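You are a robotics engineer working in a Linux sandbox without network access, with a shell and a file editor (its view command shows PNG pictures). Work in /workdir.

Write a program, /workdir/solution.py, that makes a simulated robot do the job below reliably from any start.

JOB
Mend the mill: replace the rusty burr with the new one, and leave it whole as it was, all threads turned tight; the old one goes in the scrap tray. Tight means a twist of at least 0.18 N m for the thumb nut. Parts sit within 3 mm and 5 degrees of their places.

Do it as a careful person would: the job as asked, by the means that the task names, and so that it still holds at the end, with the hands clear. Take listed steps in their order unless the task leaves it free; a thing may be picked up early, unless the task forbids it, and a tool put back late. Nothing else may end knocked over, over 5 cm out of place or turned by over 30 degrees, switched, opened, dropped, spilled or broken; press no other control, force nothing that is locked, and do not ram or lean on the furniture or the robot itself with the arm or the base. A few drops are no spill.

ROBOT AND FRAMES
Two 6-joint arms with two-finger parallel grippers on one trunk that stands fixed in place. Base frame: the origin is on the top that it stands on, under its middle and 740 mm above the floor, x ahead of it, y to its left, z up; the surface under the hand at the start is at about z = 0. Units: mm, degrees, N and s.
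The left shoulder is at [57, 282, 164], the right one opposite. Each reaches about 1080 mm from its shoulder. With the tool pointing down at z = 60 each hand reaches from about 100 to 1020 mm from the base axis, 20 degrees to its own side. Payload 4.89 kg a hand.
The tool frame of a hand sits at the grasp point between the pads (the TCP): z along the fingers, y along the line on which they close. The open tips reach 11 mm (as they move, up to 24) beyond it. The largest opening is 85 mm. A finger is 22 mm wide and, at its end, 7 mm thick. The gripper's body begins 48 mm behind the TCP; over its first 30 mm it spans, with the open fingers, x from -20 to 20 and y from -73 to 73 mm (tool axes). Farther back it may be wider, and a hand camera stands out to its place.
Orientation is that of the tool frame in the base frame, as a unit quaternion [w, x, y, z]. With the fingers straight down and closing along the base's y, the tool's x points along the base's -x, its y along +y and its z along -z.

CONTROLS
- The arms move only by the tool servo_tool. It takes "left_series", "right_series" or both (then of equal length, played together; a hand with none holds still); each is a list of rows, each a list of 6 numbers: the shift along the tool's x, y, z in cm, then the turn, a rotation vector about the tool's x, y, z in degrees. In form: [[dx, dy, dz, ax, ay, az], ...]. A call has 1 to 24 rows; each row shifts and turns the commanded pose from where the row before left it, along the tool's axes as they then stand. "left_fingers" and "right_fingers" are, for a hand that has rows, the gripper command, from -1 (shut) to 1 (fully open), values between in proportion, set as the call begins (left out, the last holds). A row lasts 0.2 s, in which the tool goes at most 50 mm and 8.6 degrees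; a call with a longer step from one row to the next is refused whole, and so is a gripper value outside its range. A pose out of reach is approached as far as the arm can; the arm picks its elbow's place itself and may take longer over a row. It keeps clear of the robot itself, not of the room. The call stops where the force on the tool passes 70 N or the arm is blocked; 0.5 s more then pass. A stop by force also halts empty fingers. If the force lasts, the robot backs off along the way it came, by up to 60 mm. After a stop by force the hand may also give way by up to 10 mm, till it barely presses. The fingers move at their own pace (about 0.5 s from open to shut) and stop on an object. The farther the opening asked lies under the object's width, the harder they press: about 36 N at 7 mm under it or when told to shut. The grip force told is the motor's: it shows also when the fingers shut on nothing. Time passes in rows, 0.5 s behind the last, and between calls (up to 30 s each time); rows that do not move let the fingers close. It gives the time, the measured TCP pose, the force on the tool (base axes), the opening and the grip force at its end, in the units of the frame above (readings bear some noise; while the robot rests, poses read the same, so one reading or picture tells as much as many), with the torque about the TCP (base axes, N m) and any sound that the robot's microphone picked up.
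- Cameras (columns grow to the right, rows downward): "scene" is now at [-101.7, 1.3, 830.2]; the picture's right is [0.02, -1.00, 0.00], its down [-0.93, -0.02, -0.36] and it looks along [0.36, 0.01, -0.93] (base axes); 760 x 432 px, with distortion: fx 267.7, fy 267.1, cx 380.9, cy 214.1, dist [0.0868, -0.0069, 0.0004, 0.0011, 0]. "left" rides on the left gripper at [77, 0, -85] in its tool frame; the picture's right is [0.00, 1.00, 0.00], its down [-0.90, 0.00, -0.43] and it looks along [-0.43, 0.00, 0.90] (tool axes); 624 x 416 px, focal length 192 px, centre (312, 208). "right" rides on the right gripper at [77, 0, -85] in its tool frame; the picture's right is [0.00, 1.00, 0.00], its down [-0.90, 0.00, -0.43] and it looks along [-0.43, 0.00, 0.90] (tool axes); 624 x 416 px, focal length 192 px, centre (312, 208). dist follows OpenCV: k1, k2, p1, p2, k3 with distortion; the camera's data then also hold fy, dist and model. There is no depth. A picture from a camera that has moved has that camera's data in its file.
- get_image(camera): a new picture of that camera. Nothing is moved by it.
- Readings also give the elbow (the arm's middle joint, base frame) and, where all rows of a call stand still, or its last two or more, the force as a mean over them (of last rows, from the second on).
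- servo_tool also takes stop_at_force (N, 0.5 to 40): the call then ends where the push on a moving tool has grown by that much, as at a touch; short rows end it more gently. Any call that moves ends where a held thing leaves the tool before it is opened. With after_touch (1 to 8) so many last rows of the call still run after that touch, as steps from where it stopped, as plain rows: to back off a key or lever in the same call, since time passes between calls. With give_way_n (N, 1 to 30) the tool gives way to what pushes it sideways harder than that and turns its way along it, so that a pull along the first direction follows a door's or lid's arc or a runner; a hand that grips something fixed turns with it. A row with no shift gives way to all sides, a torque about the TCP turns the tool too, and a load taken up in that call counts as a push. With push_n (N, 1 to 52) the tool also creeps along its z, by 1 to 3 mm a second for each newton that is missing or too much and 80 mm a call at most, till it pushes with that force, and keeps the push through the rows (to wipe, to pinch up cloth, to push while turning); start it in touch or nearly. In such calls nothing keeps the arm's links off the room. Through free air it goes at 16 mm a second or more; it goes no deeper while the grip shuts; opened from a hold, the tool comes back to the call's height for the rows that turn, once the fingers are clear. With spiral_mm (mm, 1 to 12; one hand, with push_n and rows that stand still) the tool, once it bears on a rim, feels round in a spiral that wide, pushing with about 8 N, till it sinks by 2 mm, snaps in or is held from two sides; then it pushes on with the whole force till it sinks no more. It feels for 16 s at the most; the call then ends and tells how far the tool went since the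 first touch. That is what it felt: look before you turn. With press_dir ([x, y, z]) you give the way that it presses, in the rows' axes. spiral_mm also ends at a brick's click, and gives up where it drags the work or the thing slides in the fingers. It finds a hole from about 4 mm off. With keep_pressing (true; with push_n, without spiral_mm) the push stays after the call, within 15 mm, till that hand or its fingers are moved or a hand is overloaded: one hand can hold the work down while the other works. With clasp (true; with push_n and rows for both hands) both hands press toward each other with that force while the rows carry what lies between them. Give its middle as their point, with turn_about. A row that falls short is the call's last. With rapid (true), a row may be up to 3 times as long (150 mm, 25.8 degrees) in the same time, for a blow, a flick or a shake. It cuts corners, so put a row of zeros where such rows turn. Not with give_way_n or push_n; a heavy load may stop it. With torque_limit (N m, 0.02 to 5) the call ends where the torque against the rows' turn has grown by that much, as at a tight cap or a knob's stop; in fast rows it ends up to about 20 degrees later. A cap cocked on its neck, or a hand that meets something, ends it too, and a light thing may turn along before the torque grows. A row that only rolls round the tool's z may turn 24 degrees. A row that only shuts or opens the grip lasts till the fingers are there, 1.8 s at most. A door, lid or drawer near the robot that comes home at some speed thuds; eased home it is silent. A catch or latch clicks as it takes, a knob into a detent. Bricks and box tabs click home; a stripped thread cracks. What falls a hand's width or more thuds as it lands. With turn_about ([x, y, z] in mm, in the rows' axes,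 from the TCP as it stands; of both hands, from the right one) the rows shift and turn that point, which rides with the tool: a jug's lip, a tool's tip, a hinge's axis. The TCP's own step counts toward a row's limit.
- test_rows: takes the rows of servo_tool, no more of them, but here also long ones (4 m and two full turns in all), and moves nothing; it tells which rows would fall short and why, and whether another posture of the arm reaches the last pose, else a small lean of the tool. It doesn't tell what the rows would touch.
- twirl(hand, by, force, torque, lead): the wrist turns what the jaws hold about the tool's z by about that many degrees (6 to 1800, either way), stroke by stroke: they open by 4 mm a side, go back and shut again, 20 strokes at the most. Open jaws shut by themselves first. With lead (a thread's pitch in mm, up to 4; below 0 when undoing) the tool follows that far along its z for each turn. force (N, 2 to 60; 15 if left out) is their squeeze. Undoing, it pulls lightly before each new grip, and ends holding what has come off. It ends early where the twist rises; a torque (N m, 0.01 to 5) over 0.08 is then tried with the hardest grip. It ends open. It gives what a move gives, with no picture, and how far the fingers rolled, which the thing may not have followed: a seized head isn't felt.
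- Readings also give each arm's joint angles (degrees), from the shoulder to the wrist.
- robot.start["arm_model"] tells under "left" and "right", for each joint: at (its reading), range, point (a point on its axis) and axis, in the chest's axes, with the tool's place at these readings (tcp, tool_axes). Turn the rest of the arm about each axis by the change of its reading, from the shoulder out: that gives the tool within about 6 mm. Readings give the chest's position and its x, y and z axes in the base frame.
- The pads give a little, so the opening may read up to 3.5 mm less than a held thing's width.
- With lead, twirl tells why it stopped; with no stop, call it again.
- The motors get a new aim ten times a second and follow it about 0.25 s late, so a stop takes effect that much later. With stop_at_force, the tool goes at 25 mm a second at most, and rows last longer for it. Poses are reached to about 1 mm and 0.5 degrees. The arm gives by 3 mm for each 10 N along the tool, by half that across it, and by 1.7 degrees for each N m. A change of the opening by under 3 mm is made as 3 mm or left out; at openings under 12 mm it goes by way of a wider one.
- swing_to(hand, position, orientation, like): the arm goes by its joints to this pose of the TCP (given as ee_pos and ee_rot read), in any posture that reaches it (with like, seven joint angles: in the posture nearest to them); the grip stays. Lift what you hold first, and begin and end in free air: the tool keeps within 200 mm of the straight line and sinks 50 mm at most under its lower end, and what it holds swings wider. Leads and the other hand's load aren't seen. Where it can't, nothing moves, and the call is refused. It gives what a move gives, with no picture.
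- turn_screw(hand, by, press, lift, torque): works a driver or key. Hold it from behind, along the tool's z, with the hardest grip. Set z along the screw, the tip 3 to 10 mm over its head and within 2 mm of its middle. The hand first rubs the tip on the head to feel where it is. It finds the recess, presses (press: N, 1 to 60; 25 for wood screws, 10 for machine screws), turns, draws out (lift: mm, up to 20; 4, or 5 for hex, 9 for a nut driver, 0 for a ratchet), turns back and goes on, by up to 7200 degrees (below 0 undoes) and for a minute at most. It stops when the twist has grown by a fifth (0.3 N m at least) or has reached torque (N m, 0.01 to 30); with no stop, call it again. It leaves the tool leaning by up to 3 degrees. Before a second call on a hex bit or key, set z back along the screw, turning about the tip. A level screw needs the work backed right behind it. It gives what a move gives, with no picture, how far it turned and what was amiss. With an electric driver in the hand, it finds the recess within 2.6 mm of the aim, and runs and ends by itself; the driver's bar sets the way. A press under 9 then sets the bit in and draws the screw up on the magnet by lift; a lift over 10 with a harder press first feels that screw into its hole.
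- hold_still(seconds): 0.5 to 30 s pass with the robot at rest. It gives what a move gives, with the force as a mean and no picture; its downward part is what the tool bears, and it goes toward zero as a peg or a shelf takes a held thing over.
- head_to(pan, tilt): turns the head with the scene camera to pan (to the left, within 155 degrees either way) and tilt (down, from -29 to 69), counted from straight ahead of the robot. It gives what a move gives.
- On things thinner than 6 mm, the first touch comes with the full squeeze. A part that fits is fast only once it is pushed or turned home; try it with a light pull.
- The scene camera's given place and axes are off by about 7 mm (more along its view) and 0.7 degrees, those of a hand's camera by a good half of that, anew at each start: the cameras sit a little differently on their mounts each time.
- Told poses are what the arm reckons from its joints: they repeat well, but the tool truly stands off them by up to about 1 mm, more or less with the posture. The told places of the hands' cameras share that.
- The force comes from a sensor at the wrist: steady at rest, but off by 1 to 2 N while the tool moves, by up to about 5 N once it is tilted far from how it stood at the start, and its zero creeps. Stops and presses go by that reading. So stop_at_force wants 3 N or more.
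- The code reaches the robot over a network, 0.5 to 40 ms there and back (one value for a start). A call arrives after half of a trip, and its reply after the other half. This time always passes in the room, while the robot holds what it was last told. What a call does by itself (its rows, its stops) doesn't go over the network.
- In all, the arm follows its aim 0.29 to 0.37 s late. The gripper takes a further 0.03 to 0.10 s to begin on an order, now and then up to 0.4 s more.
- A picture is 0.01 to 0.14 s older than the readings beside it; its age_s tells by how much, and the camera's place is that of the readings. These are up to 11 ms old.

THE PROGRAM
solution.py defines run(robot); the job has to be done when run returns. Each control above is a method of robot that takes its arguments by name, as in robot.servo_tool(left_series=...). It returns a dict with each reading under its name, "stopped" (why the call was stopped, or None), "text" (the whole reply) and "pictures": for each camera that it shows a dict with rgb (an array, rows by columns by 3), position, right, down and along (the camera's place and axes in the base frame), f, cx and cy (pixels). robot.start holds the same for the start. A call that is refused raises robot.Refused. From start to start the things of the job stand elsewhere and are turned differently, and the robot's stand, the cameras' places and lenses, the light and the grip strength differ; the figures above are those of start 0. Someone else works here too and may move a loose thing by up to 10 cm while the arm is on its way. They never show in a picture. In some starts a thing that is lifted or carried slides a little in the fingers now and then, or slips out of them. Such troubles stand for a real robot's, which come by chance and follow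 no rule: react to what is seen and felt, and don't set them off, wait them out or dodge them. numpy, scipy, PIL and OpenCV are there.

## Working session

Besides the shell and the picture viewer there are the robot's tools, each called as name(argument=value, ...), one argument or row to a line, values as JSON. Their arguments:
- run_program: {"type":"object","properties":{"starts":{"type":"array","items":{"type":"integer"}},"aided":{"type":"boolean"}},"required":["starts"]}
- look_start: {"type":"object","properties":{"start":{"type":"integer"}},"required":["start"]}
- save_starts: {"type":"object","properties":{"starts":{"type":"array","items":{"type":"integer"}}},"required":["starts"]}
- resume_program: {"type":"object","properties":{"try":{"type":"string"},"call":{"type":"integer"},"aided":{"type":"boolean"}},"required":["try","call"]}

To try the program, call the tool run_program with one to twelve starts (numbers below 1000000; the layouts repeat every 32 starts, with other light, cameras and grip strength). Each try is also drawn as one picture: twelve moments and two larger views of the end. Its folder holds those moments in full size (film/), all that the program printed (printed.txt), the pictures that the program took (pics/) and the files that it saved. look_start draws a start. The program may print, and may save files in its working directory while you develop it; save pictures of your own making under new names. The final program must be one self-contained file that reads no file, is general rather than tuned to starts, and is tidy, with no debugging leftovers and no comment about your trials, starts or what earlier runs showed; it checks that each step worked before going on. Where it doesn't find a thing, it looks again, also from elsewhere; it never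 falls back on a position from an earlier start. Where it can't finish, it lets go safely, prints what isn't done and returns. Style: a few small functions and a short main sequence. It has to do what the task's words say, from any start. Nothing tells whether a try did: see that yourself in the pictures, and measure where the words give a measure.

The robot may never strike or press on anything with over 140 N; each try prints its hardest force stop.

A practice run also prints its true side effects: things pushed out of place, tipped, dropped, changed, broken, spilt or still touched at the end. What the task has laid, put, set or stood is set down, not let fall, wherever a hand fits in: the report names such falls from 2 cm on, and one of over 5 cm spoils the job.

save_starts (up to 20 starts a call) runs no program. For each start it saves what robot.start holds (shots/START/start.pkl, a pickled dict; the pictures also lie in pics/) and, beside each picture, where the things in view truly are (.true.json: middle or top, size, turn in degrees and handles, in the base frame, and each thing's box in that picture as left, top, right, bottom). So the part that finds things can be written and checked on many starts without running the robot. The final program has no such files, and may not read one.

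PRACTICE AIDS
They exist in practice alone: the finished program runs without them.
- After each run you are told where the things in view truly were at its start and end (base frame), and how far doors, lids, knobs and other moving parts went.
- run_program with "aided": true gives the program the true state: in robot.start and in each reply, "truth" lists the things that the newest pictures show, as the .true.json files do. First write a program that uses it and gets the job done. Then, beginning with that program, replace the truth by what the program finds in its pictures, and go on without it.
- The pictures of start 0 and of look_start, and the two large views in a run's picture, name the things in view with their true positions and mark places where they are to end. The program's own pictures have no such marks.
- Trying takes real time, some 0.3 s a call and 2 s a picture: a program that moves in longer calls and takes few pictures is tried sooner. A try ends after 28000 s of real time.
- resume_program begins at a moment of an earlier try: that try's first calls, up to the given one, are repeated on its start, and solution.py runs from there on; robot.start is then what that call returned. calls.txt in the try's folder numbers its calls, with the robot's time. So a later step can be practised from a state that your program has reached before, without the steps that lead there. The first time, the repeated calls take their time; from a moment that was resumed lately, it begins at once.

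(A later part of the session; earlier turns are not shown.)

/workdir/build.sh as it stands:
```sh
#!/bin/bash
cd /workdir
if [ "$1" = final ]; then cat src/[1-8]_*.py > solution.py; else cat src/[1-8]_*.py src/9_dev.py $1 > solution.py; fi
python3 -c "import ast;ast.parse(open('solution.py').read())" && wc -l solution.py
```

```bash
cd /workdir && cat src/6_handling.py
```

```text
# ---------------------------------------------------------------- picking up and setting down

# A tool pose in a part's frame. If the part can't be fitted with it, rest is how it is set down and then is the
# grasp after that. slack is how far the width in the fingers may be off.
Grasp = namedtuple("Grasp", "pose cost rest then slack", defaults=(None, None, 3.5))


def leaning(tools):
    return np.degrees(np.arccos(np.clip(-tools[..., 2, 2], -1, 1)))


def wrist_can(tools):
    """Which tool poses lean little enough and keep the wrist's last joint off its ends."""
    outward = tools[:, :2, 3] - ARM_BASE
    plane = np.degrees(np.arctan2(outward[:, 1], outward[:, 0]) - np.arcsin(134 / np.maximum(norm(outward, axis=1), 135)))
    return (leaning(tools) < 58) & (np.abs(plane - [heading(tool) for tool in tools]) < 160)


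def fitting_grasps(part):
    """Grasps with which a part can be fitted to the mill."""
    for yaw in part.yaws:
        pose = turn(z=yaw) @ part.grip
        yield Grasp(pose, 0.1 * abs(heading(part.pose @ pose) - 85) + 0.3 * (part.period > 90) * abs((yaw + 90) % 180 - 90))


def righting_grasps(part):
    """Slanted grasps at a part's waist, to set it down upright or, failing that, on its side."""
    level = np.degrees(np.arctan2(part.pose[2, 1], part.pose[2, 0])) if part.period == 0 else 0
    tip = finger_reach(part.width)
    for yaw, slant in product(level + np.array(part.flips), np.outer((10, 20, 35, 45, 55, 70, 90, 110, 125, 135, 145), (1, -1)).flat):
        waist, rest = frame(part.waist, yaw), turn(z=-yaw)
        then = turn(z=yaw - 180 if part.period < 180 else 0) @ part.grip
        if abs(slant) > 60:
            rest, then = turn(y=-90 * np.sign(slant)) @ rest, waist @ turn(y=190 + 45 * np.sign(slant)) @ frame((0, 0, 5 - tip))
        rest, slanted = on_table(part, rest), waist @ turn(y=180 + slant)
        for bite, shift in product((12, 8, 5, 2.5), (0, 4, -4)):
            yield Grasp(slanted @ frame((shift, 0, bite - tip)), 0.2 * abs(slant) - 2 * bite + abs(shift), rest, then)


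def rough_grasps(part, proper):
    """Grasps at any turn, good enough to carry a part that is hemmed in to a place with room for a proper one."""
    tip, rest = finger_reach(part.width), on_table(part, part.pose)
    tools = rest @ [grasp.pose for grasp in proper]
    efforts = [effort(grasp, 60) for grasp in proper] + grounding(tools, part.opening) + 1000 * (leaning(tools) > 57)
    for yaw, lean in product(range(-75, 196, 15), (0, 20, -20, 35, -35, 50, -50)):
        slanted = inv(part.pose) @ downward(apply(part.pose, part.waist), yaw) @ turn(y=lean)
        for bite, shift in product((8, 4), (0, 5, -5)):
            cost = 50 + 0.3 * abs(lean) - 2 * bite + 2 * abs(shift)
            yield Grasp(slanted @ frame((shift, 0, bite - tip)), cost, rest, proper[efforts.argmin()].pose, 0.6 * part.width)


def effort(grasp, detour):
    return grasp.cost + (0 if grasp.rest is None else detour * (1 + tilt(grasp.rest) / 90 + (grasp.slack > 5)))


def grounding(tools, opening):
    balls = hand_balls(tools, opening)
    return 200 * np.maximum(balls[..., 3] - balls[..., 2], 0).sum(-1)


def charged(grasps, costs, most):
    """The grasps with more costs added, less those that then cost too much."""
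    return [grasp._replace(cost=grasp.cost + cost) for grasp, cost in zip(grasps, costs) if grasp.cost + cost < most]


def sound(part, grasps):
    """Charges grasps for fouling the part on the way in, and the table as it is set down."""
    grasps = list(grasps)
    poses = np.array([grasp.pose for grasp in grasps])
    costs = grounding([np.eye(4) if grasp.rest is None else grasp.rest for grasp in grasps] @ poses, part.width)
    for back in (0, 6, 14, 24):
        fingers = placed_balls(poses @ frame((0, 0, -back)), finger_balls(part.opening))
        depth = fingers[..., 3] - part.shape.distance(fingers[..., :3])
        costs += (3 * np.maximum(depth + 1, 0) + 40 * np.maximum(depth - 0.5, 0)).sum(-1)
    return charged(grasps, costs, 800)


def roomy(bench, part, grasps):
    """Charges grasps for how much the hand is hemmed in, and for misses at the same place."""
    tools = part.pose @ np.reshape([grasp.pose for grasp in grasps], (-1, 4, 4))
    grasps, tools = compress(grasps, wrist_can(tools)), tools[wrist_can(tools)]
    ways = (tools @ frame((0, 0, -25)), part.opening), (tools, part.opening), (tools, part.width)
    costs = 10 * sum(bench.crowding(hand_balls(*way), 2, part, 0.007) for way in ways) + 0.3 * np.maximum(leaning(tools) - 45, 0)
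    for missed in bench.missed:
        costs += 300 * close_to(tools, missed)
    return charged(grasps, costs, 2500)


def plan_grasp(bench, part):
    """The best grasp that the arm can reach."""
    if part.mounted:
        return min(fitting_grasps(part), key=lambda grasp: abs(heading(part.pose @ grasp.pose) - heading(bench.mill.pose) - 180))
    proper, refused = sound(part, chain(fitting_grasps(part), righting_grasps(part))), []
    grasps = roomy(bench, part, proper + sound(part, rough_grasps(part, proper)))
    for grasp in sorted(grasps, key=lambda grasp: effort(grasp, 500 if part.parked else 60)):
        if not any(np.allclose(grasp.pose[:3, :3], other) for other in refused):
            if bench.hand.reaches(part.pose @ grasp.pose):
                return grasp
            refused.append(grasp.pose[:3, :3])
    raise Failure(f"the {part.name} lies where the hand cannot grip it")


def miss(bench, tool, reason):
    bench.missed.append(tool)
    raise Mishap(reason)


def approach(bench, part):
    """Brings the open hand over the part, until a look from there shows it where it was expected. Gives the grasp."""
    for _ in range(6):
        grasp, expected = plan_grasp(bench, part), part.pose
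        if not bench.travel(expected @ grasp.pose @ frame((0, 0, -60 if part.mounted else -45)), part.opening):
            miss(bench, expected @ grasp.pose, f"the hand did not get to the {part.name}")
        if bench.hand.read("width") < part.opening - 3:
            bench.hand.grip(part.opening)
        view = bench.look()
        if part.mounted and not bench.track(bench.mill, [view]):
            bench.find_moved(bench.mill)
        elif not bench.track(part, [view]):
            bench.missed.append(expected @ grasp.pose)
            bench.find_loose(part)
        elif np.abs(offset(expected, part.pose)).max() < 3:
            return grasp
    raise Mishap(f"the {part.name} did not stay in place")


def take(bench, part, grasp):
    hand, goal = bench.hand, part.pose @ grasp.pose
    hand.move(goal @ frame((0, 0, -38)))
    hand.move(goal, step=5, stop_at_force=8)
    if norm(offset(hand.pose(), goal)[:3]) > 4:
        miss(bench, goal, f"the fingers met something on their way to the {part.name}")
    if abs(hand.grip(0) - part.width) > grasp.slack:
        miss(bench, goal, f"the fingers missed the {part.name}")
    closing = hand.pose()[:3, 1]
    part.pose = frame(closing * (closing @ (hand.pose() - goal)[:3, 3])) @ part.pose
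    if tilt(part.pose) < 5:
        bench.track(part, [bench.look()], 2)
    part.held, bench.missed = inv(hand.pose()) @ part.pose, []


def lift_off(bench, part):
    """Lifts the gripped part straight up, clear of what it sat on."""
    hand, threaded = bench.hand, norm(part.pose[:2, 3] - bench.mill.pose[:2, 3]) < 20
    hand.load, part.mounted = part, False
    if hand.move(lifted(hand.aim, max(170 - part.pose[2, 3], 15) if threaded else 15), step=5, stop_at_force=20):
        raise Mishap(f"the {part.name} is caught")


def release(bench, part):
    hand = bench.hand
    part.pose, hand.load = hand.pose() @ part.held, None
    hand.grip(part.opening)
    hand.move(hand.aim @ frame((0, 0, -45)), step=15)


def back_off(bench):
    """Puts down what is held, lets go, and draws the hand away."""
    hand, part = bench.hand, bench.hand.load
    if part:
        hand.load = None
        hand.move(lifted(hand.aim, -(hand.pose() @ part.held)[2, 3]), step=5, stop_at_force=5)
        release(bench, part)
    elif hand.aim[2, 3] < 200:
        if hand.read("width") > 5:
            hand.grip(min(hand.read("width") + 8, 85))
        hand.move(hand.aim @ frame((0, 0, -45)), step=15)


def plan_spot(bench, part, rest, then):
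    """A pose on the table, near by and with room round it, in which to set the held part down and grasp it again."""
    hand, grasp = bench.hand, inv(part.held)
    places = np.mgrid[105:410:15, -270:440:15, 10:11].reshape(3, -1).T
    places = places[np.abs(norm(places[:, :2] - ARM_BASE, axis=1) - 557) < 293]
    places = places[bench.crowding(np.c_[places, np.full(len(places), 6)][:, None], 20, part, 0) == 0]
    if bench.hopper.mounted and bench.hopper_place is not None:
        places = places[HOPPER.distance(apply(inv(bench.hopper_place), places)) > part.shape.radius + 25]
    rest = frame((*-apply(rest, part.shape.middle)[:2], 0)) @ rest
    spots = np.array([frame((x, y, 0), yaw - heading(rest @ grasp)) @ rest for x, y, _ in places for yaw in range(-60, 181, 30)])
    costs = np.array([0.2 * norm(offset(hand.aim, tool)[:2]) + 0.05 * abs(heading(tool) - heading(hand.aim)) for tool in spots @ grasp])
    costs[~wrist_can(spots @ then)] = np.inf
    for some in np.array_split(np.arange(len(spots)), 8):
        placing, taking = hand_balls(spots[some] @ grasp, part.opening, part), hand_balls(spots[some] @ then, part.opening)
        costs[some] += bench.crowding(placing, 28, part, 0) + 30 * bench.crowding(np.hstack([placing, taking]), 7, part, 0.13)
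    for _ in range(80):
        spot = spots[costs.argmin()]
        if hand.reaches(spot @ grasp) and hand.reaches(spot @ then):
            return spot
        costs[close_to(spots, spot)] = np.inf
    raise Failure(f"there is no room for the {part.name}")


def set_down(bench, part, target, goal=None):
    """Sets the held part down gently, and checks that it rests at the target. A tool pose to do it with may be given."""
    hand, goal = bench.hand, target @ inv(part.held) if goal is None else goal
    if not bench.travel(lifted(goal, 18)):
        raise Mishap(f"the hand did not get to the place for the {part.name}")
    if not hand.move(lifted(goal, -5), step=4, stop_at_force=5):
        raise Mishap(f"the {part.name} did not touch down")
    release(bench, part)
    part.pose, part.parked = target, True
    if not bench.track(part, [bench.look()], 15):
        raise Mishap(f"the {part.name} did not stay where it was put")


def park(bench, part):
    set_down(bench, part, plan_spot(bench, part, np.eye(4), inv(part.held)))


def fetch(bench, part):
    """Picks the part up so that it can be fitted, setting it upright first if it has to."""
    for _ in range(6):
        grasp = approach(bench, part)
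        take(bench, part, grasp)
        if part in bench.nuts and min(norm((bench.mill.pose @ nut.seat - part.pose)[:3, 3]) for nut in bench.nuts) < 12:
            unscrew(bench, part)
        lift_off(bench, part)
        if grasp.rest is None:
            return
        set_down(bench, part, plan_spot(bench, part, grasp.rest, grasp.then))
    raise Mishap(f"the {part.name} is not upright")


def bring(bench, part, finish):
    """Fetches a part and finishes with it, and begins again after a mishap."""
    for _ in range(9):
        try:
            fetch(bench, part)
            return finish(bench, part)
        except Mishap as mishap:
            print(f"Trying again: {mishap}.")
            back_off(bench)
            if not part.mounted:
                bench.find_loose(part)
    raise Failure(f"the {part.name} could not be handled")
```

```bash
cd /workdir && cat src/7_job.py src/9_dev.py x2.py
```

```text
# ---------------------------------------------------------------- the job

STROKE = -80, 205
TIGHT = 0.27


def make_room(robot, hand):
    """Takes both hands away from the far side of the table, and raises the idle one."""
    idle = Hand(robot, "left")
    x, y, z = hand.aim[:3, 3]
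    hand.move(downward((min(x, 290), y, max(z, 300)), 0))
    hand.move(STATIONS[1])
    x, y, z = idle.aim[:3, 3]
    idle.move(downward((min(x, 300), y, max(z, 400)), 0))
    idle.move(downward((230, 235, 620), 0))


def survey(bench):
    """Finds all things, and the error of the camera's mount."""
    hand, mill, views = bench.hand, bench.mill, []
    make_room(bench.robot, hand)
    for station in STATIONS[:2]:
        hand.move(station)
        views.append(bench.look())
    bench.find_stack([(bench.hopper, 100), (mill, 0)], views)
    rough = nearest_alike(bench.hopper.pose, frame(yaw=-90), 180)
    close, apparent = [], []
    for yaw, height in ((20, 240), (120, 215), (200, 240), (heading(rough) + 180, 215)):
        hand.move(downward((*rough[:2, 3], height), yaw))
        close.append(bench.look())
        starts = sweep(HOPPER, [spun(rough, angle) for angle in range(-12, 13, 3)], close[-1:], [], 20, 1.5)
        apparent.append(at_height(best_fit(HOPPER, starts[:2], close[-1:])[1], 0))
    mill.pose = calibrate(bench.lens, [(BODY, np.eye(4)), (HOPPER, bench.hopper.seat), (CRANK, frame((0, 0, 147.4)) @ turn(y=3))]
                          + [(NUT, nut.seat) for nut in bench.nuts], close, apparent)
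    mill.pose = nearest_alike(mill.pose, frame(yaw=-90), 180)
    for part in (bench.hopper, bench.rusty, *bench.nuts):
        part.pose, part.mounted = mill.pose @ part.seat, True
    turned = [mill.pose @ bench.crank.seat @ turn(z=angle) @ turn(y=3) for angle in range(0, 360, 3)]
    score, pose = best_fit(CRANK, sweep(CRANK, turned, close, bench.others(), 2, 1)[:2], close, bench.others())
    if score < SURE or not bench.track(bench.hopper, close):
        raise Failure("the mill does not look as expected")
    bench.crank.seat = bench.crank.seat @ turn(z=heading(pose) - heading(mill.pose))
    bench.crank.pose, bench.shaft.pose = pose, at_height(mill.pose @ bench.crank.seat, 0)
    bench.crank.mounted = bench.shaft.mounted = True
    bench.find_stack([(bench.block, 0), (bench.new, 20)], views + close)
    bench.find_stack([(bench.tray, 0)], views + close)
    bench.space.carve(views + close, bench.others())


def keep_room(bench):
    """Chooses a place for the bulky hopper before the small parts take up the table."""
    hopper = bench.hopper
    hopper.held = inv(hopper.grip)
    bench.hopper_place = plan_spot(bench, hopper, np.eye(4), hopper.grip)


def regrip(hand, nut, yaw, height):
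    """Takes a new grip on a nut that is on its stud, and gives the twist that the empty hand reads."""
    hand.grip(36)
    hand.play(roll(yaw - heading(hand.aim)) + rise(np.clip(height, 104, 110) + nut.grip[2, 3] - hand.aim[2, 3]) + STILL)
    slack = hand.read("moment")[2]
    if abs(hand.grip(0) - nut.width) > 3.5:
        raise Mishap("the thumb nut is not on its stud")
    return slack


def unscrew(bench, nut):
    """Turns the gripped nut off its stud, until a light pull lifts it."""
    hand, (low, high), height = bench.hand, STROKE, nut.pose[2, 3]
    for _ in range(14):
        regrip(hand, nut, low, height)
        before, height = hand.read("mean force")[2], height + (high - low) / 360
        hand.play(roll(high - low))
        if height > 110.1:
            hand.play(rise(4) + STILL * 3)
            if hand.read("mean force")[2] - before > -4:
                nut.pose = frame((*hand.pose()[:2, 3], 110 + 4), heading(hand.aim) + 180)
                nut.held = inv(hand.pose()) @ nut.pose
                return
    raise Failure("a thumb nut does not come off")


def tighten(hand, nut):
    """Turns the nut on in small steps, and tells whether it got tight."""
    slack = regrip(hand, nut, 150, 104)
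    for _ in range(30):
        hand.play(roll(-4) + STILL)
        if hand.read("moment")[2] - slack > TIGHT:
            return True
    return False


def screw_on(bench, nut):
    """Turns the nut down its stud until the twist rises at the end of the thread, and then tight."""
    hand, (low, high), height = bench.hand, STROKE, 110
    hand.load = None
    for _ in range(16):
        regrip(hand, nut, high, height)
        stopped = hand.play(roll(low - high), torque_limit=0.1)
        height -= (high - heading(hand.aim)) / 360
        if stopped and height < 104.6 and tighten(hand, nut):
            return
    raise Mishap("the thumb nut does not get tight")


def measure_hold(bench, part, view):
    """The pose of the part in the hand, where it may have slid down or turned since it was gripped."""
    expected, others = view.tool @ part.held, bench.others(part)
    turns = (0, -4, 4, -8, 8) if part.period > 90 else (0,)
    starts = [lifted(spun(expected, angle), -slide) for slide in (0, 2, 4, 7, 10) for angle in turns]
    starts.sort(key=lambda start: -match(part.shape, start, [view], others))
    score, pose = best_fit(part.shape, starts[:4], [view], others, HELD)
    return inv(view.tool) @ pose if score > 0.25 else part.held


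def seat_pose(bench, part):
    """Where the part has to go, turned the way that suits the hand best."""
    seat = bench.mill.pose @ part.seat
    if part is bench.crank:
        seat[:2, 3] = bench.shaft.pose[:2, 3]
    return nearest_alike(seat, downward((0, 0, 0), heading(bench.mill.pose) + 180) @ part.held, part.period)


def hover(bench, part, height):
    """Holds the part over its seat, and gives the tool pose that seats it, going by a new picture."""
    hand = bench.hand
    for _ in range(4):
        expected = seat_pose(bench, part) @ inv(part.held)
        if norm(offset(hand.aim, expected)[:2]) > 8:
            bench.travel(lifted(expected, height))
        elif hand.move(lifted(expected, height), step=5, stop_at_force=part.force):
            return expected
        view = bench.look()
        if not bench.track(bench.mill, [view]):
            bench.find_moved(bench.mill)
            continue
        part.held = measure_hold(bench, part, view)
        goal = seat_pose(bench, part) @ inv(part.held)
        if np.abs(offset(hand.pose(), goal)[[0, 1, 5]]).max() < 2.5:
            return goal
        hand.move(at_height(goal, hand.aim[2, 3]))
    raise Mishap(f"the {part.name} cannot be lined up")


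def insert(bench, part):
    """Lowers the held part onto its seat, feeling for it where it catches."""
    hand, extra = bench.hand, 6 if part in bench.nuts else 0
    if norm(part.seat[:2, 3]) < 20 and part.seat[2, 3] + part.entry < 166:
        hand.move(at_height(hover(bench, part, 172 - part.seat[2, 3]), hand.aim[2, 3]))
    for _ in range(1 if part is bench.crank else 3):
        goal = lifted(hover(bench, part, part.entry + extra + 4), extra)
        hand.move(at_height(goal, hand.aim[2, 3]))
        hand.move(at_height(hand.aim, goal[2, 3] - 6), step=4, stop_at_force=part.force)
        for feeling in ({}, {"spiral_mm": 3}):
            if hand.pose()[2, 3] - goal[2, 3] > 2:
                hand.play(STILL * 2, push_n=part.force + 2, press_dir=(-hand.aim[2, :3]).tolist(), **feeling)
        if hand.pose()[2, 3] - goal[2, 3] < 2:
            return
        hand.move(at_height(hand.aim, goal[2, 3] + part.entry + 4), step=10)
    park(bench, part)
    if part is bench.crank:
        square_shaft(bench)
    raise Mishap(f"the {part.name} did not go home")


def check_seated(bench, part):
    """Checks by sight that the part sits at its place on the mill."""
    part.pose, part.mounted = nearest_alike(bench.mill.pose @ part.seat, part.pose, part.period), True
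    views = [bench.look()]
    if not bench.track(bench.mill, views):
        views = look_from_both_sides(bench, 210)
    seat = part.pose
    if not bench.track(part, views, 4) or norm(offset(seat, part.pose)[:2]) > 3 or abs(offset(seat, part.pose)[5]) > 7:
        part.mounted = False
        raise Mishap(f"the {part.name} does not sit right")


def fit_part(bench, part):
    insert(bench, part)
    if part in bench.nuts:
        screw_on(bench, part)
    release(bench, part)
    check_seated(bench, part)


def look_from_both_sides(bench, height):
    for _ in range(3):
        views = []
        for side in (-70, 70):
            yaw = np.clip(heading(bench.mill.pose) + 180 + side, -60, 190)
            bench.travel(downward((*bench.mill.pose[:2, 3], height), yaw), 64)
            views.append(bench.look())
        if bench.track(bench.mill, views):
            return views
        bench.find_moved(bench.mill)
    raise Failure("the mill does not stay in place")


def reach_shaft(bench):
    """Puts the open fingers round the shaft, and gives the tool pose at which they face its flats when it is square."""
    hand, shaft = bench.hand, bench.shaft
    for _ in range(3):
        views, others = look_from_both_sides(bench, 195), bench.others(shaft)
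        square = nearest_alike(at_height(bench.mill.pose @ bench.crank.seat, 0), frame(yaw=-110), 60)
        shaft.pose = best_fit(SHAFT, sweep(SHAFT, [square], views, others, 3, 0.5), views, others)[1]
        flats = downward((*shaft.pose[:2, 3], 177), heading(square) + 180)
        if bench.travel(lifted(flats, 18), 24) and not hand.move(flats, step=5, stop_at_force=8):
            return flats
    raise Failure("the fingers do not get round the shaft")


def square_shaft(bench):
    """Turns the shaft's hexagon so that the crank will point the way it did.

    A grip brings it onto its flats, unless the fingers meet its corners, and then they stay wider open.
    """
    hand, flats = bench.hand, reach_shaft(bench)
    for _ in range(4):
        hand.move(spun(flats, 30))
        across_corners = hand.grip(0)
        hand.grip(24)
        hand.move(flats)
        if hand.grip(0) < across_corners - 0.5:
            hand.grip(24)
            hand.move(lifted(hand.aim, 18))
            return
    raise Failure("the shaft does not turn square")


def level_crank(bench):
    """The crank has play on the shaft and droops when let go. Pressed down at its hub, it comes up again."""
    hand = bench.hand
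    hub = frame((*bench.shaft.pose[:2, 3], 164.2), heading(bench.mill.pose @ bench.crank.seat))
    touch = hub @ turn(y=2) @ downward((0, 0, finger_reach(0)), 180)
    if bench.travel(lifted(touch, 14)) and hand.grip(0) < 2:
        hand.move(lifted(touch, -4), step=2, stop_at_force=3)
        hand.bear(np.array([0, 0, 6]))
        hand.play([[0.06, 0, 0, 0, 0, 0]] * 3 + STILL * 3)
        hand.play(rise(0.17) * 20)
        hand.move(lifted(touch, 20), step=10)


def fit_crank(bench, crank):
    hand = bench.hand
    insert(bench, crank)
    hand.move(spun(hand.aim, offset(hand.pose() @ crank.held, bench.mill.pose @ crank.seat)[5]))
    release(bench, crank)
    for limit in (3.8, 3.8, 4, 4.3, 4.6):
        level_crank(bench)
        views, seat = look_from_both_sides(bench, 210), bench.mill.pose @ crank.seat
        starts = [lifted(seat, z) @ turn(z=yaw) @ turn(y=droop) for z in (0, 1.5) for yaw in (-3, 0, 3) for droop in (2, 4.5)]
        score, crank.pose = best_fit(CRANK, starts, views, bench.others(crank), (2, 2, 2, 5, 5, 5))
        error = offset(seat, crank.pose)
        crank.mounted = score > SURE and norm(error[:3]) < 4 and tilt(crank.pose) < 7
        if not crank.mounted:
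            raise Mishap("the crank does not sit right")
        if norm(error[3:]) < limit:
            return
    raise Mishap("the crank hangs askew")


def roomiest(bench, choices, opening, thing):
    """Of several series of tool poses for handling a thing, the one that leaves most room and that the arm can reach."""
    def cost(tools):
        return bench.crowding(hand_balls(tools, opening), 15, thing, 0.2).sum() + 0.1 * abs(heading(tools[0]) - 120)

    for tools in sorted(np.array(choices), key=cost):
        if wrist_can(tools).all() and all(bench.hand.reaches(tool) for tool in tools):
            return tools
    raise Failure("the scrap tray is out of reach")


def discard(bench, burr):
    """Sets the burr down in the middle of the scrap tray, with the tool upright, as there is little room there."""
    tray, height = bench.tray, -burr.shape.lowest(downward((0, 0, 0), 0) @ burr.held)
    for _ in range(3):
        target = lifted(tray.pose, 4)
        choices = [[target @ downward((0, 0, height), yaw)] for yaw in range(0, 360, 90)]
        goal, = roomiest(bench, choices, burr.opening, burr)
        bench.travel(lifted(goal, 80))
        if not bench.track(tray, [bench.look()], 36):
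            bench.find_moved(tray)
        elif norm(offset(target, tray.pose)[:2]) < 6:
            return set_down(bench, burr, target, goal)
    raise Mishap("the scrap tray did not stay in place")


def scrap(bench):
    """Puts the rusty burr in the tray. Should it slip into a corner there, out of the fingers' reach, it may stay."""
    burr = bench.rusty
    try:
        bring(bench, burr, discard)
    except Failure:
        if burr.pose is None or (np.abs(apply(inv(bench.tray.pose) @ burr.pose, burr.waist)) > (48, 38, 30)).any():
            raise


def restore_tray(bench):
    """Draws the tray back by one of its walls, if a falling part has knocked it far aside."""
    hand, tray, place = bench.hand, bench.tray, bench.tray_place
    walls = [turn(z=90 * side) @ downward((0, 48.1 + 10 * (side % 2), 36), yaw) for side in range(4) for yaw in (0, 180)]
    for _ in range(4):
        if place is None or norm(offset(tray.pose, place)[:2]) < 35 and abs(offset(tray.pose, place)[5]) < 20:
            return
        start, goal = roomiest(bench, [[tray.pose @ wall, place @ wall] for wall in walls], 24, tray)
        if bench.travel(lifted(start, 45), 24) and not hand.move(start, step=5, stop_at_force=8):
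            hand.grip(0)
            hand.move(goal, step=5, stop_at_force=12)
            hand.grip(24)
        hand.move(lifted(hand.aim, 45))
        bench.find_moved(tray)
    raise Mishap("the scrap tray is out of place")


def run(robot):
    bench = Bench(robot)
    steps = [("finding the things", survey),
             ("finding room for the parts", keep_room),
             ("taking off the crank", bring, bench.crank, park),
             *[("taking off a thumb nut", bring, nut, park) for nut in bench.nuts],
             ("taking off the hopper", bring, bench.hopper, park),
             ("putting the rusty burr in the scrap tray", scrap),
             ("fitting the new burr", bring, bench.new, fit_part),
             ("fitting the hopper", bring, bench.hopper, fit_part),
             *[("tightening a thumb nut", bring, nut, fit_part) for nut in bench.nuts],
             ("squaring the shaft", square_shaft),
             ("fitting the crank", bring, bench.crank, fit_crank),
             ("leaving the tray in its place", restore_tray)]
    try:
        while steps:
            _, action, *arguments = steps[0]
            action(bench, *arguments)
            steps.pop(0)
        print("The mill is mended.")
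    except (Failure, Mishap, robot.Refused) as trouble:
        print(f"Stopped: {trouble}. Not done: {', '.join(step[0] for step in steps)}.")
        back_off(bench)
    bench.hand.move(at_height(bench.hand.aim, 300))


# ---- development logging
import pickle, time, traceback, sys
LOG = []
def _caller():
    f = sys._getframe(2); names = []
    while f and len(names) < 3:
        if not f.f_code.co_name.startswith(('_', '<')): names.append(f.f_code.co_name)
        f = f.f_back
    return '<'.join(names)
class Spy:
    def __init__(s, robot): s.r = robot; s.start = robot.start; s.Refused = robot.Refused; s.t = 0; s.n = 0
    def get_image(s, **k):
        r = s.r.get_image(**k); s.n += 1
        LOG.append(dict(tag='pic', n=s.n, who=_caller(), t=s.t, pic={a: b for a, b in r['pictures']['right'].items() if a != 'rgb'}, truth=r.get('truth'),
                        p=BENCH[0].hand.pose()[:3, 3], R=BENCH[0].hand.pose()[:3, :3], w=float(BENCH[0].hand.read('width')),
                        things=[(t.name, None if t.pose is None else t.pose.copy()) for t in BENCH[0].things], corr=BENCH[0].lens and BENCH[0].lens.correction))
        return r
    def test_rows(s, **k):
        r = s.r.test_rows(**k); s.n += 1
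        if 'every row' not in r['text']: LOG.append(dict(tag='test', n=s.n, t=s.t, text=r['text']))
        return r
    def servo_tool(s, **k):
        r = s.r.servo_tool(**k); s.n += 1; s.t = r['t']
        ex = [l for l in r['text'].split('\n') if not l.startswith(('t:', 'left_', 'right_', 'chest', 'head pan', 'right joints', 'left joints'))]
        P = frame(r['right_ee_pos'], rotation=Rotation.from_quat(np.roll(r['right_ee_rot'], -1)).as_matrix())
        LOG.append(dict(tag='move', n=s.n, who=_caller(), t=r['t'], p=P[:3, 3], yaw=heading(P), lean=float(leaning(P)), F=r['right_force'], M=r['right_moment'], w=r['right_width'], ex=ex,
                        opt={a: b for a, b in k.items() if 'series' not in a}))
        return r
BENCH = []
_init, _best_fit, _run, _print = Bench.__init__, best_fit, run, print
def _bench_init(s, robot): _init(s, robot); BENCH[:] = [s]
Bench.__init__ = _bench_init
def best_fit(shape, poses, views, others=(), errors=FLAT):
    out = _best_fit(shape, poses, views, others, errors)
    name = [t.name for t in BENCH[0].things if t.shape is shape][0]
    LOG.append(dict(tag='fit', who=_caller(), name=name, score=out[0], pose=out[1], start=poses[0], t=BENCH[0].robot.t, n=BENCH[0].robot.n))
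    return out
def print(*a):
    _print('[%.0f s, call %d]' % (BENCH[0].robot.t, BENCH[0].robot.n), *a); LOG.append(dict(tag='say', t=BENCH[0].robot.t, n=BENCH[0].robot.n, text=' '.join(map(str, a))))
def run(robot):
    try: _run(Spy(robot))
    except Exception: _print(traceback.format_exc()[-900:])
    finally: pickle.dump(LOG, open('log.pkl', 'wb'))
_play=Hand.play;_seen={};_rng=[]
def play(self,rows,opening=None,**options):
    if not _rng:_rng.append(np.random.default_rng(int(abs(self.robot.start['right_ee_pos'][1])*10)+SEED))
    r=_rng[0];part=self.load
    if part and not options and len(rows)>=4 and np.abs(np.array(rows)[:,:2]).sum()>3:
        f=sys._getframe();fin=None
        while f:
            if f.f_code.co_name=='bring':fin=f.f_locals['finish'].__name__
            f=f.f_back
        key=(id(part),fin)
        if key not in _seen:
            _seen[key]=1
            if r.random()<CHANCE:
                k=r.integers(1,len(rows)-1);self.load=None
                _play(self,rows[:k],opening);_play(self,rows[k:k+1],85);print('DROP',part.name,self.aim[:3,3].round());self.load=part
                return _play(self,STILL*2,0)
    return _play(self,rows,opening,**options)
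Hand.play=play;SEED=1;CHANCE=0.55
```

```bash
cd /workdir && rm -rf src_040 && cp -r src src_040 && ./build.sh final && cp solution.py final_041.py && (python3 -m pyflakes solution.py 2>/dev/null || true) && grep -n -i -E "truth|pickle|open\(|debug|start [0-9]|trial" solution.py; awk 'length>140' solution.py | wc -l; md5sum solution.py
```

```text
1469 solution.py
0
47cbfefbfc7757b6487eda2096eaa6bb  solution.py
```

run_program(
  starts=[202,203,204,205,206,207,208,209,210,211,212,213],
  aided=false,
)

```text
start 202: the program ran to its end; ended at 902 s after 476 calls; force stops 0; side effects: none; picture: runs/041_start202/film.png
truly, at the start (base frame, mm): mill body middle [184.0, 81.0, 58.0], turned -78.0 degrees; new burr middle [225.0, -129.0, 31.0], turned -115.0 degrees; cone shaft middle [184.0, 80.0, 113.0], turned -78.0 degrees; red hopper middle [184.0, 81.0, 121.0], turned -78.0 degrees; mill crank middle [192.0, 42.0, 164.0], turned -78.0 degrees; thumb nut middle [170.0, 145.0, 114.0], turned -78.0 degrees; thumb nut middle [198.0, 16.0, 114.0], turned -78.0 degrees; rusty burr middle [184.0, 81.0, 89.0], turned -78.0 degrees; scrap tray top [232.0, 285.0, 4.0], turned -83.0 degrees; leaflet middle [435.0, -21.0, 133.0], turned -98.0 degrees; scrap tray middle [232.0, 285.0, 14.0], turned -83.0 degrees
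truly, at the end (base frame, mm): mill body middle [183.0, 81.0, 58.0], turned -78.0 degrees; new burr middle [183.0, 80.0, 89.0], turned 12.0 degrees; cone shaft middle [183.0, 80.0, 113.0], turned -17.0 degrees; red hopper middle [183.0, 80.0, 121.0], turned -78.0 degrees; mill crank middle [192.0, 42.0, 163.0], turned -77.0 degrees; thumb nut middle [170.0, 145.0, 114.0], turned -51.0 degrees; thumb nut middle [197.0, 16.0, 114.0], turned -83.0 degrees; rusty burr middle [223.0, 286.0, 15.0], turned 7.0 degrees; scrap tray top [232.0, 285.0, 4.0], turned -83.0 degrees; leaflet middle [435.0, -21.0, 133.0], turned -98.0 degrees; scrap tray middle [232.0, 285.0, 14.0], turned -83.0 degrees; maple block middle [225.0, -129.0, 10.0], turned -115.0 degrees
Trying again: the new burr did not go home.
The mill is mended.

start 203: the program ran to its end; ended at 734 s after 395 calls; force stops 0; side effects: none; picture: runs/041_start203/film.png
truly, at the start (base frame, mm): mill body middle [170.0, 30.0, 58.0], turned -108.0 degrees; new burr middle [141.0, -170.0, 31.0], turned -110.0 degrees; cone shaft middle [170.0, 30.0, 113.0], turned -108.0 degrees; red hopper middle [170.0, 30.0, 121.0], turned -108.0 degrees; mill crank middle [158.0, -7.0, 164.0], turned -108.0 degrees; thumb nut middle [191.0, 93.0, 114.0], turned -108.0 degrees; thumb nut middle [149.0, -33.0, 114.0], turned -108.0 degrees; rusty burr middle [170.0, 30.0, 89.0], turned -108.0 degrees; scrap tray top [169.0, 251.0, 4.0], turned -89.0 degrees; bamboo tray middle [550.0, 360.0, 585.0], turned 0.0 degrees; press lever middle [375.0, -541.0, 19.0], turned -90.0 degrees; hinge pin middle [232.0, -437.0, 21.0], turned -90.0 degrees; pin rest middle [235.0, -465.0, 11.0], turned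 -90.0 degrees; leaflet middle [440.0, 85.0, 133.0], turned -79.0 degrees; teal lunch box middle [550.0, 40.0, 609.0], turned -90.0 degrees; hinge pin middle [232.0, -493.0, 21.0], turned -90.0 degrees
truly, at the end (base frame, mm): mill body middle [169.0, 30.0, 58.0], turned -108.0 degrees; new burr middle [169.0, 30.0, 89.0], turned 161.0 degrees; cone shaft middle [169.0, 30.0, 113.0], turned -108.0 degrees; red hopper middle [169.0, 30.0, 121.0], turned -108.0 degrees; mill crank middle [157.0, -7.0, 164.0], turned -108.0 degrees; thumb nut middle [190.0, 93.0, 114.0], turned -169.0 degrees; thumb nut middle [149.0, -32.0, 114.0], turned -156.0 degrees; rusty burr middle [161.0, 253.0, 15.0], turned 2.0 degrees; scrap tray top [169.0, 251.0, 4.0], turned -89.0 degrees; bamboo tray middle [550.0, 360.0, 585.0], turned 0.0 degrees; leaflet middle [440.0, 85.0, 133.0], turned -79.0 degrees; maple block middle [141.0, -170.0, 10.0], turned -110.0 degrees; scrap tray middle [169.0, 251.0, 14.0], turned -89.0 degrees; teal lunch box middle [550.0, 40.0, 609.0], turned -90.0 degrees
The mill is mended.

start 204: the program ran to its end; ended at 718 s after 387 calls; force stops 0; side effects: none; picture: runs/041_start204/film.png
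truly, at the start (base frame, mm): mill body middle [268.0, 43.0, 58.0], turned -81.0 degrees; new burr middle [285.0, -165.0, 31.0], turned -93.0 degrees; cone shaft middle [268.0, 43.0, 113.0], turned -81.0 degrees; red hopper middle [268.0, 43.0, 121.0], turned -81.0 degrees; mill crank middle [274.0, 4.0, 164.0], turned -81.0 degrees; thumb nut middle [258.0, 108.0, 114.0], turned -81.0 degrees; thumb nut middle [278.0, -22.0, 114.0], turned -81.0 degrees; rusty burr middle [268.0, 43.0, 89.0], turned -81.0 degrees; scrap tray top [251.0, 299.0, 4.0], turned -108.0 degrees; leaflet middle [503.0, 160.0, 133.0], turned -104.0 degrees; scrap tray middle [251.0, 299.0, 14.0], turned -108.0 degrees; maple block middle [285.0, -165.0, 10.0], turned -93.0 degrees
truly, at the end (base frame, mm): mill body middle [267.0, 43.0, 58.0], turned -81.0 degrees; new burr middle [267.0, 43.0, 89.0], turned -80.0 degrees; cone shaft middle [267.0, 42.0, 113.0], turned -81.0 degrees; red hopper middle [267.0, 42.0, 121.0], turned -82.0 degrees; mill crank middle [274.0, 4.0, 164.0], turned -81.0 degrees; thumb nut middle [257.0, 108.0, 114.0], turned -140.0 degrees; thumb nut middle [277.0, -23.0, 114.0], turned 6.0 degrees; rusty burr middle [241.0, 301.0, 15.0], turned -18.0 degrees; scrap tray top [251.0, 299.0, 4.0], turned -108.0 degrees; leaflet middle [503.0, 160.0, 133.0], turned -104.0 degrees; maple block middle [285.0, -165.0, 10.0], turned -93.0 degrees; scrap tray middle [251.0, 299.0, 14.0], turned -108.0 degrees
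The mill is mended.

start 205: the program ran to its end; ended at 1129 s after 587 calls; force stops 0; side effects: none; picture: runs/041_start205/film.png
truly, at the start (base frame, mm): mill body middle [170.0, 39.0, 58.0], turned -73.0 degrees; new burr middle [208.0, -198.0, 31.0], turned -74.0 degrees; cone shaft middle [171.0, 39.0, 113.0], turned -73.0 degrees; red hopper middle [170.0, 39.0, 121.0], turned -73.0 degrees; mill crank middle [182.0, 2.0, 164.0], turned -73.0 degrees; thumb nut middle [151.0, 102.0, 114.0], turned -73.0 degrees; thumb nut middle [190.0, -24.0, 114.0], turned -73.0 degrees; rusty burr middle [170.0, 39.0, 89.0], turned -73.0 degrees; scrap tray top [189.0, 244.0, 4.0], turned -71.0 degrees; press lever middle [375.0, -541.0, 19.0], turned -90.0 degrees; leaflet middle [445.0, 142.0, 133.0], turned -72.0 degrees; maple block middle [208.0, -198.0, 10.0], turned -74.0 degrees; hinge pin middle [232.0, -437.0, 21.0], turned -90.0 degrees; pin rest middle [235.0, -465.0, 11.0], turned -90.0 degrees; scrap tray middle [189.0, 244.0, 14.0], turned -71.0 degrees
truly, at the end (base frame, mm): mill body middle [170.0, 38.0, 58.0], turned -73.0 degrees; new burr middle [170.0, 38.0, 89.0], turned 107.0 degrees; cone shaft middle [170.0, 38.0, 113.0], turned -72.0 degrees; red hopper middle [169.0, 38.0, 121.0], turned -73.0 degrees; mill crank middle [181.0, 1.0, 164.0], turned -72.0 degrees; thumb nut middle [150.0, 101.0, 114.0], turned -131.0 degrees; thumb nut middle [189.0, -25.0, 114.0], turned 140.0 degrees; rusty burr middle [179.0, 241.0, 15.0], turned 20.0 degrees; scrap tray top [188.0, 244.0, 4.0], turned -71.0 degrees; scrap tray middle [188.0, 244.0, 14.0], turned -71.0 degrees; leaflet middle [445.0, 142.0, 133.0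], turned -72.0 degrees; maple block middle [206.0, -198.0, 10.0], turned -75.0 degrees
Trying again: the thumb nut slipped out of the fingers.
Trying again: the thumb nut slipped out of the fingers.
Trying again: the thumb nut slipped out of the fingers.
Trying again: the thumb nut slipped out of the fingers.
The mill is mended.

start 206: the program ran to its end; ended at 820 s after 405 calls; force stops 0; side effects: none; picture: runs/041_start206/film.png
truly, at the start (base frame, mm): mill body middle [258.0, 77.0, 58.0], turned -84.0 degrees; new burr middle [237.0, -152.0, 31.0], turned -117.0 degrees; cone shaft middle [258.0, 77.0, 113.0], turned -84.0 degrees; red hopper middle [258.0, 77.0, 121.0], turned -84.0 degrees; mill crank middle [262.0, 38.0, 164.0], turned -84.0 degrees; thumb nut middle [250.0, 143.0, 114.0], turned -84.0 degrees; thumb nut middle [265.0, 12.0, 114.0], turned -84.0 degrees; rusty burr middle [258.0, 77.0, 89.0], turned -84.0 degrees; scrap tray top [227.0, 271.0, 4.0], turned -78.0 degrees; leaflet middle [479.0, 30.0, 133.0], turned -89.0 degrees; scrap tray middle [227.0, 271.0, 14.0], turned -78.0 degrees
truly, at the end (base frame, mm): mill body middle [257.0, 77.0, 58.0], turned -84.0 degrees; new burr middle [257.0, 77.0, 89.0], turned -173.0 degrees; cone shaft middle [257.0, 77.0, 113.0], turned -84.0 degrees; red hopper middle [258.0, 77.0, 121.0], turned -84.0 degrees; mill crank middle [261.0, 38.0, 163.0], turned -84.0 degrees; thumb nut middle [250.0, 143.0, 114.0], turned 3.0 degrees; thumb nut middle [264.0, 12.0, 114.0], turned -104.0 degrees; rusty burr middle [225.0, 271.0, 15.0], turned 11.0 degrees; scrap tray top [227.0, 271.0, 4.0], turned -78.0 degrees; leaflet middle [479.0, 30.0, 133.0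], turned -89.0 degrees; scrap tray middle [227.0, 271.0, 14.0], turned -78.0 degrees; maple block middle [237.0, -152.0, 10.0], turned -117.0 degrees
The mill is mended.

start 207: the program ran to its end; ended at 864 s after 434 calls; force stops 0; side effects: none; picture: runs/041_start207/film.png
truly, at the start (base frame, mm): mill body middle [274.0, 66.0, 58.0], turned -94.0 degrees; new burr middle [233.0, -152.0, 31.0], turned -72.0 degrees; cone shaft middle [274.0, 66.0, 113.0], turned -94.0 degrees; red hopper middle [274.0, 66.0, 121.0], turned -94.0 degrees; mill crank middle [271.0, 27.0, 164.0], turned -94.0 degrees; thumb nut middle [279.0, 132.0, 114.0], turned -94.0 degrees; thumb nut middle [269.0, 0.0, 114.0], turned -94.0 degrees; rusty burr middle [274.0, 66.0, 89.0], turned -94.0 degrees; scrap tray top [287.0, 270.0, 4.0], turned -65.0 degrees; leaflet middle [525.0, 143.0, 133.0], turned -75.0 degrees; scrap tray middle [287.0, 270.0, 14.0], turned -65.0 degrees
truly, at the end (base frame, mm): mill body middle [274.0, 65.0, 58.0], turned -95.0 degrees; new burr middle [274.0, 66.0, 89.0], turned -94.0 degrees; cone shaft middle [274.0, 65.0, 113.0], turned -94.0 degrees; red hopper middle [274.0, 65.0, 121.0], turned -94.0 degrees; mill crank middle [271.0, 26.0, 163.0], turned -94.0 degrees; thumb nut middle [279.0, 131.0, 114.0], turned -19.0 degrees; thumb nut middle [268.0, 0.0, 114.0], turned -48.0 degrees; rusty burr middle [277.0, 265.0, 15.0], turned 25.0 degrees; scrap tray top [287.0, 270.0, 4.0], turned -65.0 degrees; leaflet middle [525.0, 143.0, 133.0], turned -75.0 degrees; scrap tray middle [287.0, 270.0, 14.0], turned -65.0 degrees; maple block middle [233.0, -152.0, 10.0], turned -72.0 degrees
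Trying again: the new burr slipped out of the fingers.
The mill is mended.

start 208: the program ran to its end; ended at 324 s after 159 calls; force stops 0; side effects: none; picture: runs/041_start208/film.png
truly, at the start (base frame, mm): mill body middle [169.0, 148.0, 58.0], turned -109.0 degrees; new burr middle [227.0, -122.0, 31.0], turned -74.0 degrees; cone shaft middle [169.0, 148.0, 113.0], turned -109.0 degrees; red hopper middle [169.0, 148.0, 121.0], turned -109.0 degrees; mill crank middle [157.0, 111.0, 164.0], turned -109.0 degrees; thumb nut middle [190.0, 211.0, 114.0], turned -109.0 degrees; thumb nut middle [148.0, 86.0, 114.0], turned -109.0 degrees; rusty burr middle [169.0, 148.0, 89.0], turned -109.0 degrees; scrap tray top [229.0, 366.0, 4.0], turned -76.0 degrees; leaflet middle [499.0, 138.0, 133.0], turned -83.0 degrees; scrap tray middle [229.0, 366.0, 14.0], turned -76.0 degrees
truly, at the end (base frame, mm): mill body middle [169.0, 148.0, 58.0], turned -108.0 degrees; new burr middle [227.0, -122.0, 31.0], turned -74.0 degrees; cone shaft middle [169.0, 148.0, 113.0], turned -108.0 degrees; red hopper middle [169.0, 148.0, 121.0], turned -108.0 degrees; mill crank middle [135.0, -45.0, 18.0], turned -120.0 degrees; thumb nut middle [190.0, 211.0, 119.0], turned -79.0 degrees; thumb nut middle [240.0, -16.0, 10.0], turned -77.0 degrees; rusty burr middle [169.0, 148.0, 89.0], turned -108.0 degrees; scrap tray top [229.0, 366.0, 4.0], turned -76.0 degrees; scrap tray middle [229.0, 366.0, 14.0], turned -76.0 degrees; leaflet middle [499.0, 138.0, 133.0], turned -83.0 degrees; maple block middle [227.0, -122.0, 10.0], turned -74.0 degrees
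Stopped: a thumb nut does not come off. Not done: taking off a thumb nut, taking off the hopper, putting the rusty burr in the scrap tray, fitting the new burr, fitting the hopper, tightening a thumb nut, tightening a thumb nut, squaring the shaft, fitting the crank, leaving the tray in its place.

start 209: the program ran to its end; ended at 905 s after 481 calls; force stops 0; side effects: none; picture: runs/041_start209/film.png
truly, at the start (base frame, mm): mill body middle [223.0, 47.0, 58.0], turned -79.0 degrees; new burr middle [283.0, -177.0, 31.0], turned -112.0 degrees; cone shaft middle [223.0, 47.0, 113.0], turned -79.0 degrees; red hopper middle [223.0, 47.0, 121.0], turned -79.0 degrees; mill crank middle [231.0, 9.0, 164.0], turned -79.0 degrees; thumb nut middle [210.0, 112.0, 114.0], turned -79.0 degrees; thumb nut middle [236.0, -17.0, 114.0], turned -79.0 degrees; rusty burr middle [223.0, 47.0, 89.0], turned -79.0 degrees; scrap tray top [207.0, 244.0, 4.0], turned -75.0 degrees; leaflet middle [495.0, 30.0, 133.0], turned -99.0 degrees; maple block middle [283.0, -177.0, 10.0], turned -112.0 degrees; scrap tray middle [207.0, 244.0, 14.0], turned -75.0 degrees
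truly, at the end (base frame, mm): mill body middle [223.0, 46.0, 58.0], turned -78.0 degrees; new burr middle [223.0, 46.0, 89.0], turned -168.0 degrees; cone shaft middle [223.0, 46.0, 113.0], turned -78.0 degrees; red hopper middle [222.0, 46.0, 121.0], turned -78.0 degrees; mill crank middle [231.0, 8.0, 164.0], turned -78.0 degrees; thumb nut middle [209.0, 111.0, 114.0], turned -133.0 degrees; thumb nut middle [236.0, -18.0, 114.0], turned -45.0 degrees; rusty burr middle [198.0, 242.0, 15.0], turned 15.0 degrees; scrap tray top [207.0, 244.0, 4.0], turned -75.0 degrees; leaflet middle [495.0, 30.0, 133.0], turned -99.0 degrees; scrap tray middle [207.0, 244.0, 14.0], turned -75.0 degrees; maple block middle [283.0, -176.0, 10.0], turned -112.0 degrees
Trying again: the thumb nut slipped out of the fingers.
The mill is mended.

start 210: the program ran to its end; ended at 820 s after 417 calls; force stops 0; side effects: none; picture: runs/041_start210/film.png
truly, at the start (base frame, mm): mill body middle [208.0, 7.0, 58.0], turned -65.0 degrees; new burr middle [282.0, -211.0, 31.0], turned -73.0 degrees; cone shaft middle [208.0, 6.0, 113.0], turned -65.0 degrees; red hopper middle [208.0, 7.0, 121.0], turned -65.0 degrees; mill crank middle [225.0, -29.0, 164.0], turned -65.0 degrees; thumb nut middle [180.0, 66.0, 114.0], turned -65.0 degrees; thumb nut middle [237.0, -53.0, 114.0], turned -65.0 degrees; rusty burr middle [208.0, 7.0, 89.0], turned -65.0 degrees; scrap tray top [288.0, 236.0, 4.0], turned -110.0 degrees; leaflet middle [498.0, 114.0, 133.0], turned -86.0 degrees; scrap tray middle [288.0, 236.0, 14.0], turned -110.0 degrees; maple block middle [282.0, -211.0, 10.0], turned -73.0 degrees
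truly, at the end (base frame, mm): mill body middle [208.0, 6.0, 58.0], turned -65.0 degrees; new burr middle [208.0, 6.0, 89.0], turned -64.0 degrees; cone shaft middle [208.0, 6.0, 113.0], turned -64.0 degrees; red hopper middle [208.0, 6.0, 121.0], turned -65.0 degrees; mill crank middle [225.0, -29.0, 163.0], turned -64.0 degrees; thumb nut middle [180.0, 66.0, 114.0], turned -13.0 degrees; thumb nut middle [236.0, -54.0, 114.0], turned -25.0 degrees; rusty burr middle [281.0, 240.0, 15.0], turned -20.0 degrees; scrap tray top [288.0, 236.0, 4.0], turned -110.0 degrees; maple block middle [283.0, -211.0, 10.0], turned -73.0 degrees; leaflet middle [498.0, 114.0, 133.0], turned -86.0 degrees; scrap tray middle [288.0, 236.0, 14.0], turned -110.0 degrees
The mill is mended.

start 211: the program ran to its end; ended at 845 s after 434 calls; force stops 0; side effects: none; picture: runs/041_start211/film.png
truly, at the start (base frame, mm): mill body middle [181.0, 202.0, 58.0], turned -106.0 degrees; new burr middle [190.0, -38.0, 31.0], turned -84.0 degrees; cone shaft middle [181.0, 202.0, 113.0], turned -106.0 degrees; red hopper middle [181.0, 202.0, 121.0], turned -106.0 degrees; mill crank middle [171.0, 165.0, 164.0], turned -106.0 degrees; thumb nut middle [199.0, 266.0, 114.0], turned -106.0 degrees; thumb nut middle [164.0, 139.0, 114.0], turned -106.0 degrees; rusty burr middle [181.0, 202.0, 89.0], turned -106.0 degrees; scrap tray top [239.0, 403.0, 4.0], turned -78.0 degrees; leaflet middle [424.0, 178.0, 133.0], turned -93.0 degrees; scrap tray middle [239.0, 403.0, 14.0], turned -78.0 degrees
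truly, at the end (base frame, mm): mill body middle [181.0, 202.0, 58.0], turned -106.0 degrees; new burr middle [181.0, 202.0, 89.0], turned -106.0 degrees; cone shaft middle [181.0, 202.0, 113.0], turned -106.0 degrees; red hopper middle [181.0, 202.0, 121.0], turned -106.0 degrees; mill crank middle [170.0, 164.0, 163.0], turned -106.0 degrees; thumb nut middle [199.0, 266.0, 114.0], turned -134.0 degrees; thumb nut middle [163.0, 139.0, 114.0], turned -48.0 degrees; rusty burr middle [240.0, 399.0, 15.0], turned 12.0 degrees; scrap tray top [238.0, 403.0, 4.0], turned -78.0 degrees; leaflet middle [424.0, 178.0, 133.0], turned -93.0 degrees; scrap tray middle [238.0, 403.0, 14.0], turned -78.0 degrees; maple block middle [190.0, -38.0, 10.0], turned -84.0 degrees
The mill is mended.

start 212: the program ran to its end; ended at 731 s after 388 calls; force stops 0; side effects: none; picture: runs/041_start212/film.png
truly, at the start (base frame, mm): mill body middle [138.0, 86.0, 58.0], turned -82.0 degrees; new burr middle [199.0, -154.0, 31.0], turned -110.0 degrees; cone shaft middle [138.0, 85.0, 113.0], turned -82.0 degrees; red hopper middle [138.0, 86.0, 121.0], turned -82.0 degrees; mill crank middle [144.0, 47.0, 164.0], turned -82.0 degrees; thumb nut middle [129.0, 151.0, 114.0], turned -82.0 degrees; thumb nut middle [148.0, 20.0, 114.0], turned -82.0 degrees; rusty burr middle [138.0, 86.0, 89.0], turned -82.0 degrees; scrap tray top [207.0, 303.0, 4.0], turned -108.0 degrees; leaflet middle [420.0, 42.0, 133.0], turned -89.0 degrees; scrap tray middle [207.0, 303.0, 14.0], turned -108.0 degrees
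truly, at the end (base frame, mm): mill body middle [138.0, 86.0, 58.0], turned -82.0 degrees; new burr middle [138.0, 86.0, 89.0], turned -172.0 degrees; cone shaft middle [138.0, 86.0, 113.0], turned -82.0 degrees; red hopper middle [138.0, 86.0, 121.0], turned -82.0 degrees; mill crank middle [144.0, 48.0, 164.0], turned -82.0 degrees; thumb nut middle [129.0, 151.0, 114.0], turned -144.0 degrees; thumb nut middle [147.0, 20.0, 114.0], turned -101.0 degrees; rusty burr middle [214.0, 302.0, 15.0], turned -19.0 degrees; scrap tray top [207.0, 303.0, 4.0], turned -108.0 degrees; leaflet middle [420.0, 42.0, 133.0], turned -89.0 degrees; scrap tray middle [207.0, 303.0, 14.0], turned -108.0 degrees; maple block middle [199.0, -154.0, 10.0], turned -110.0 degrees
The mill is mended.

start 213: the program ran to its end; ended at 772 s after 410 calls; force stops 0; side effects: none; picture: runs/041_start213/film.png
truly, at the start (base frame, mm): mill body middle [140.0, 88.0, 58.0], turned -77.0 degrees; new burr middle [197.0, -124.0, 31.0], turned -109.0 degrees; cone shaft middle [140.0, 88.0, 113.0], turned -77.0 degrees; red hopper middle [140.0, 88.0, 121.0], turned -77.0 degrees; mill crank middle [148.0, 50.0, 164.0], turned -77.0 degrees; thumb nut middle [125.0, 152.0, 114.0], turned -77.0 degrees; thumb nut middle [155.0, 24.0, 114.0], turned -77.0 degrees; rusty burr middle [140.0, 88.0, 89.0], turned -77.0 degrees; scrap tray top [216.0, 309.0, 4.0], turned -90.0 degrees; leaflet middle [387.0, -12.0, 133.0], turned -91.0 degrees
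truly, at the end (base frame, mm): mill body middle [139.0, 88.0, 58.0], turned -77.0 degrees; new burr middle [139.0, 88.0, 89.0], turned 12.0 degrees; cone shaft middle [139.0, 87.0, 113.0], turned -77.0 degrees; red hopper middle [139.0, 87.0, 121.0], turned -77.0 degrees; mill crank middle [147.0, 49.0, 163.0], turned -77.0 degrees; thumb nut middle [124.0, 152.0, 114.0], turned -78.0 degrees; thumb nut middle [153.0, 23.0, 114.0], turned -3.0 degrees; rusty burr middle [209.0, 309.0, 15.0], turned 0.0 degrees; scrap tray top [215.0, 309.0, 4.0], turned -90.0 degrees; leaflet middle [387.0, -12.0, 133.0], turned -91.0 degrees; maple block middle [197.0, -124.0, 10.0], turned -109.0 degrees; scrap tray middle [215.0, 309.0, 14.0], turned -90.0 degrees
The mill is mended.
```

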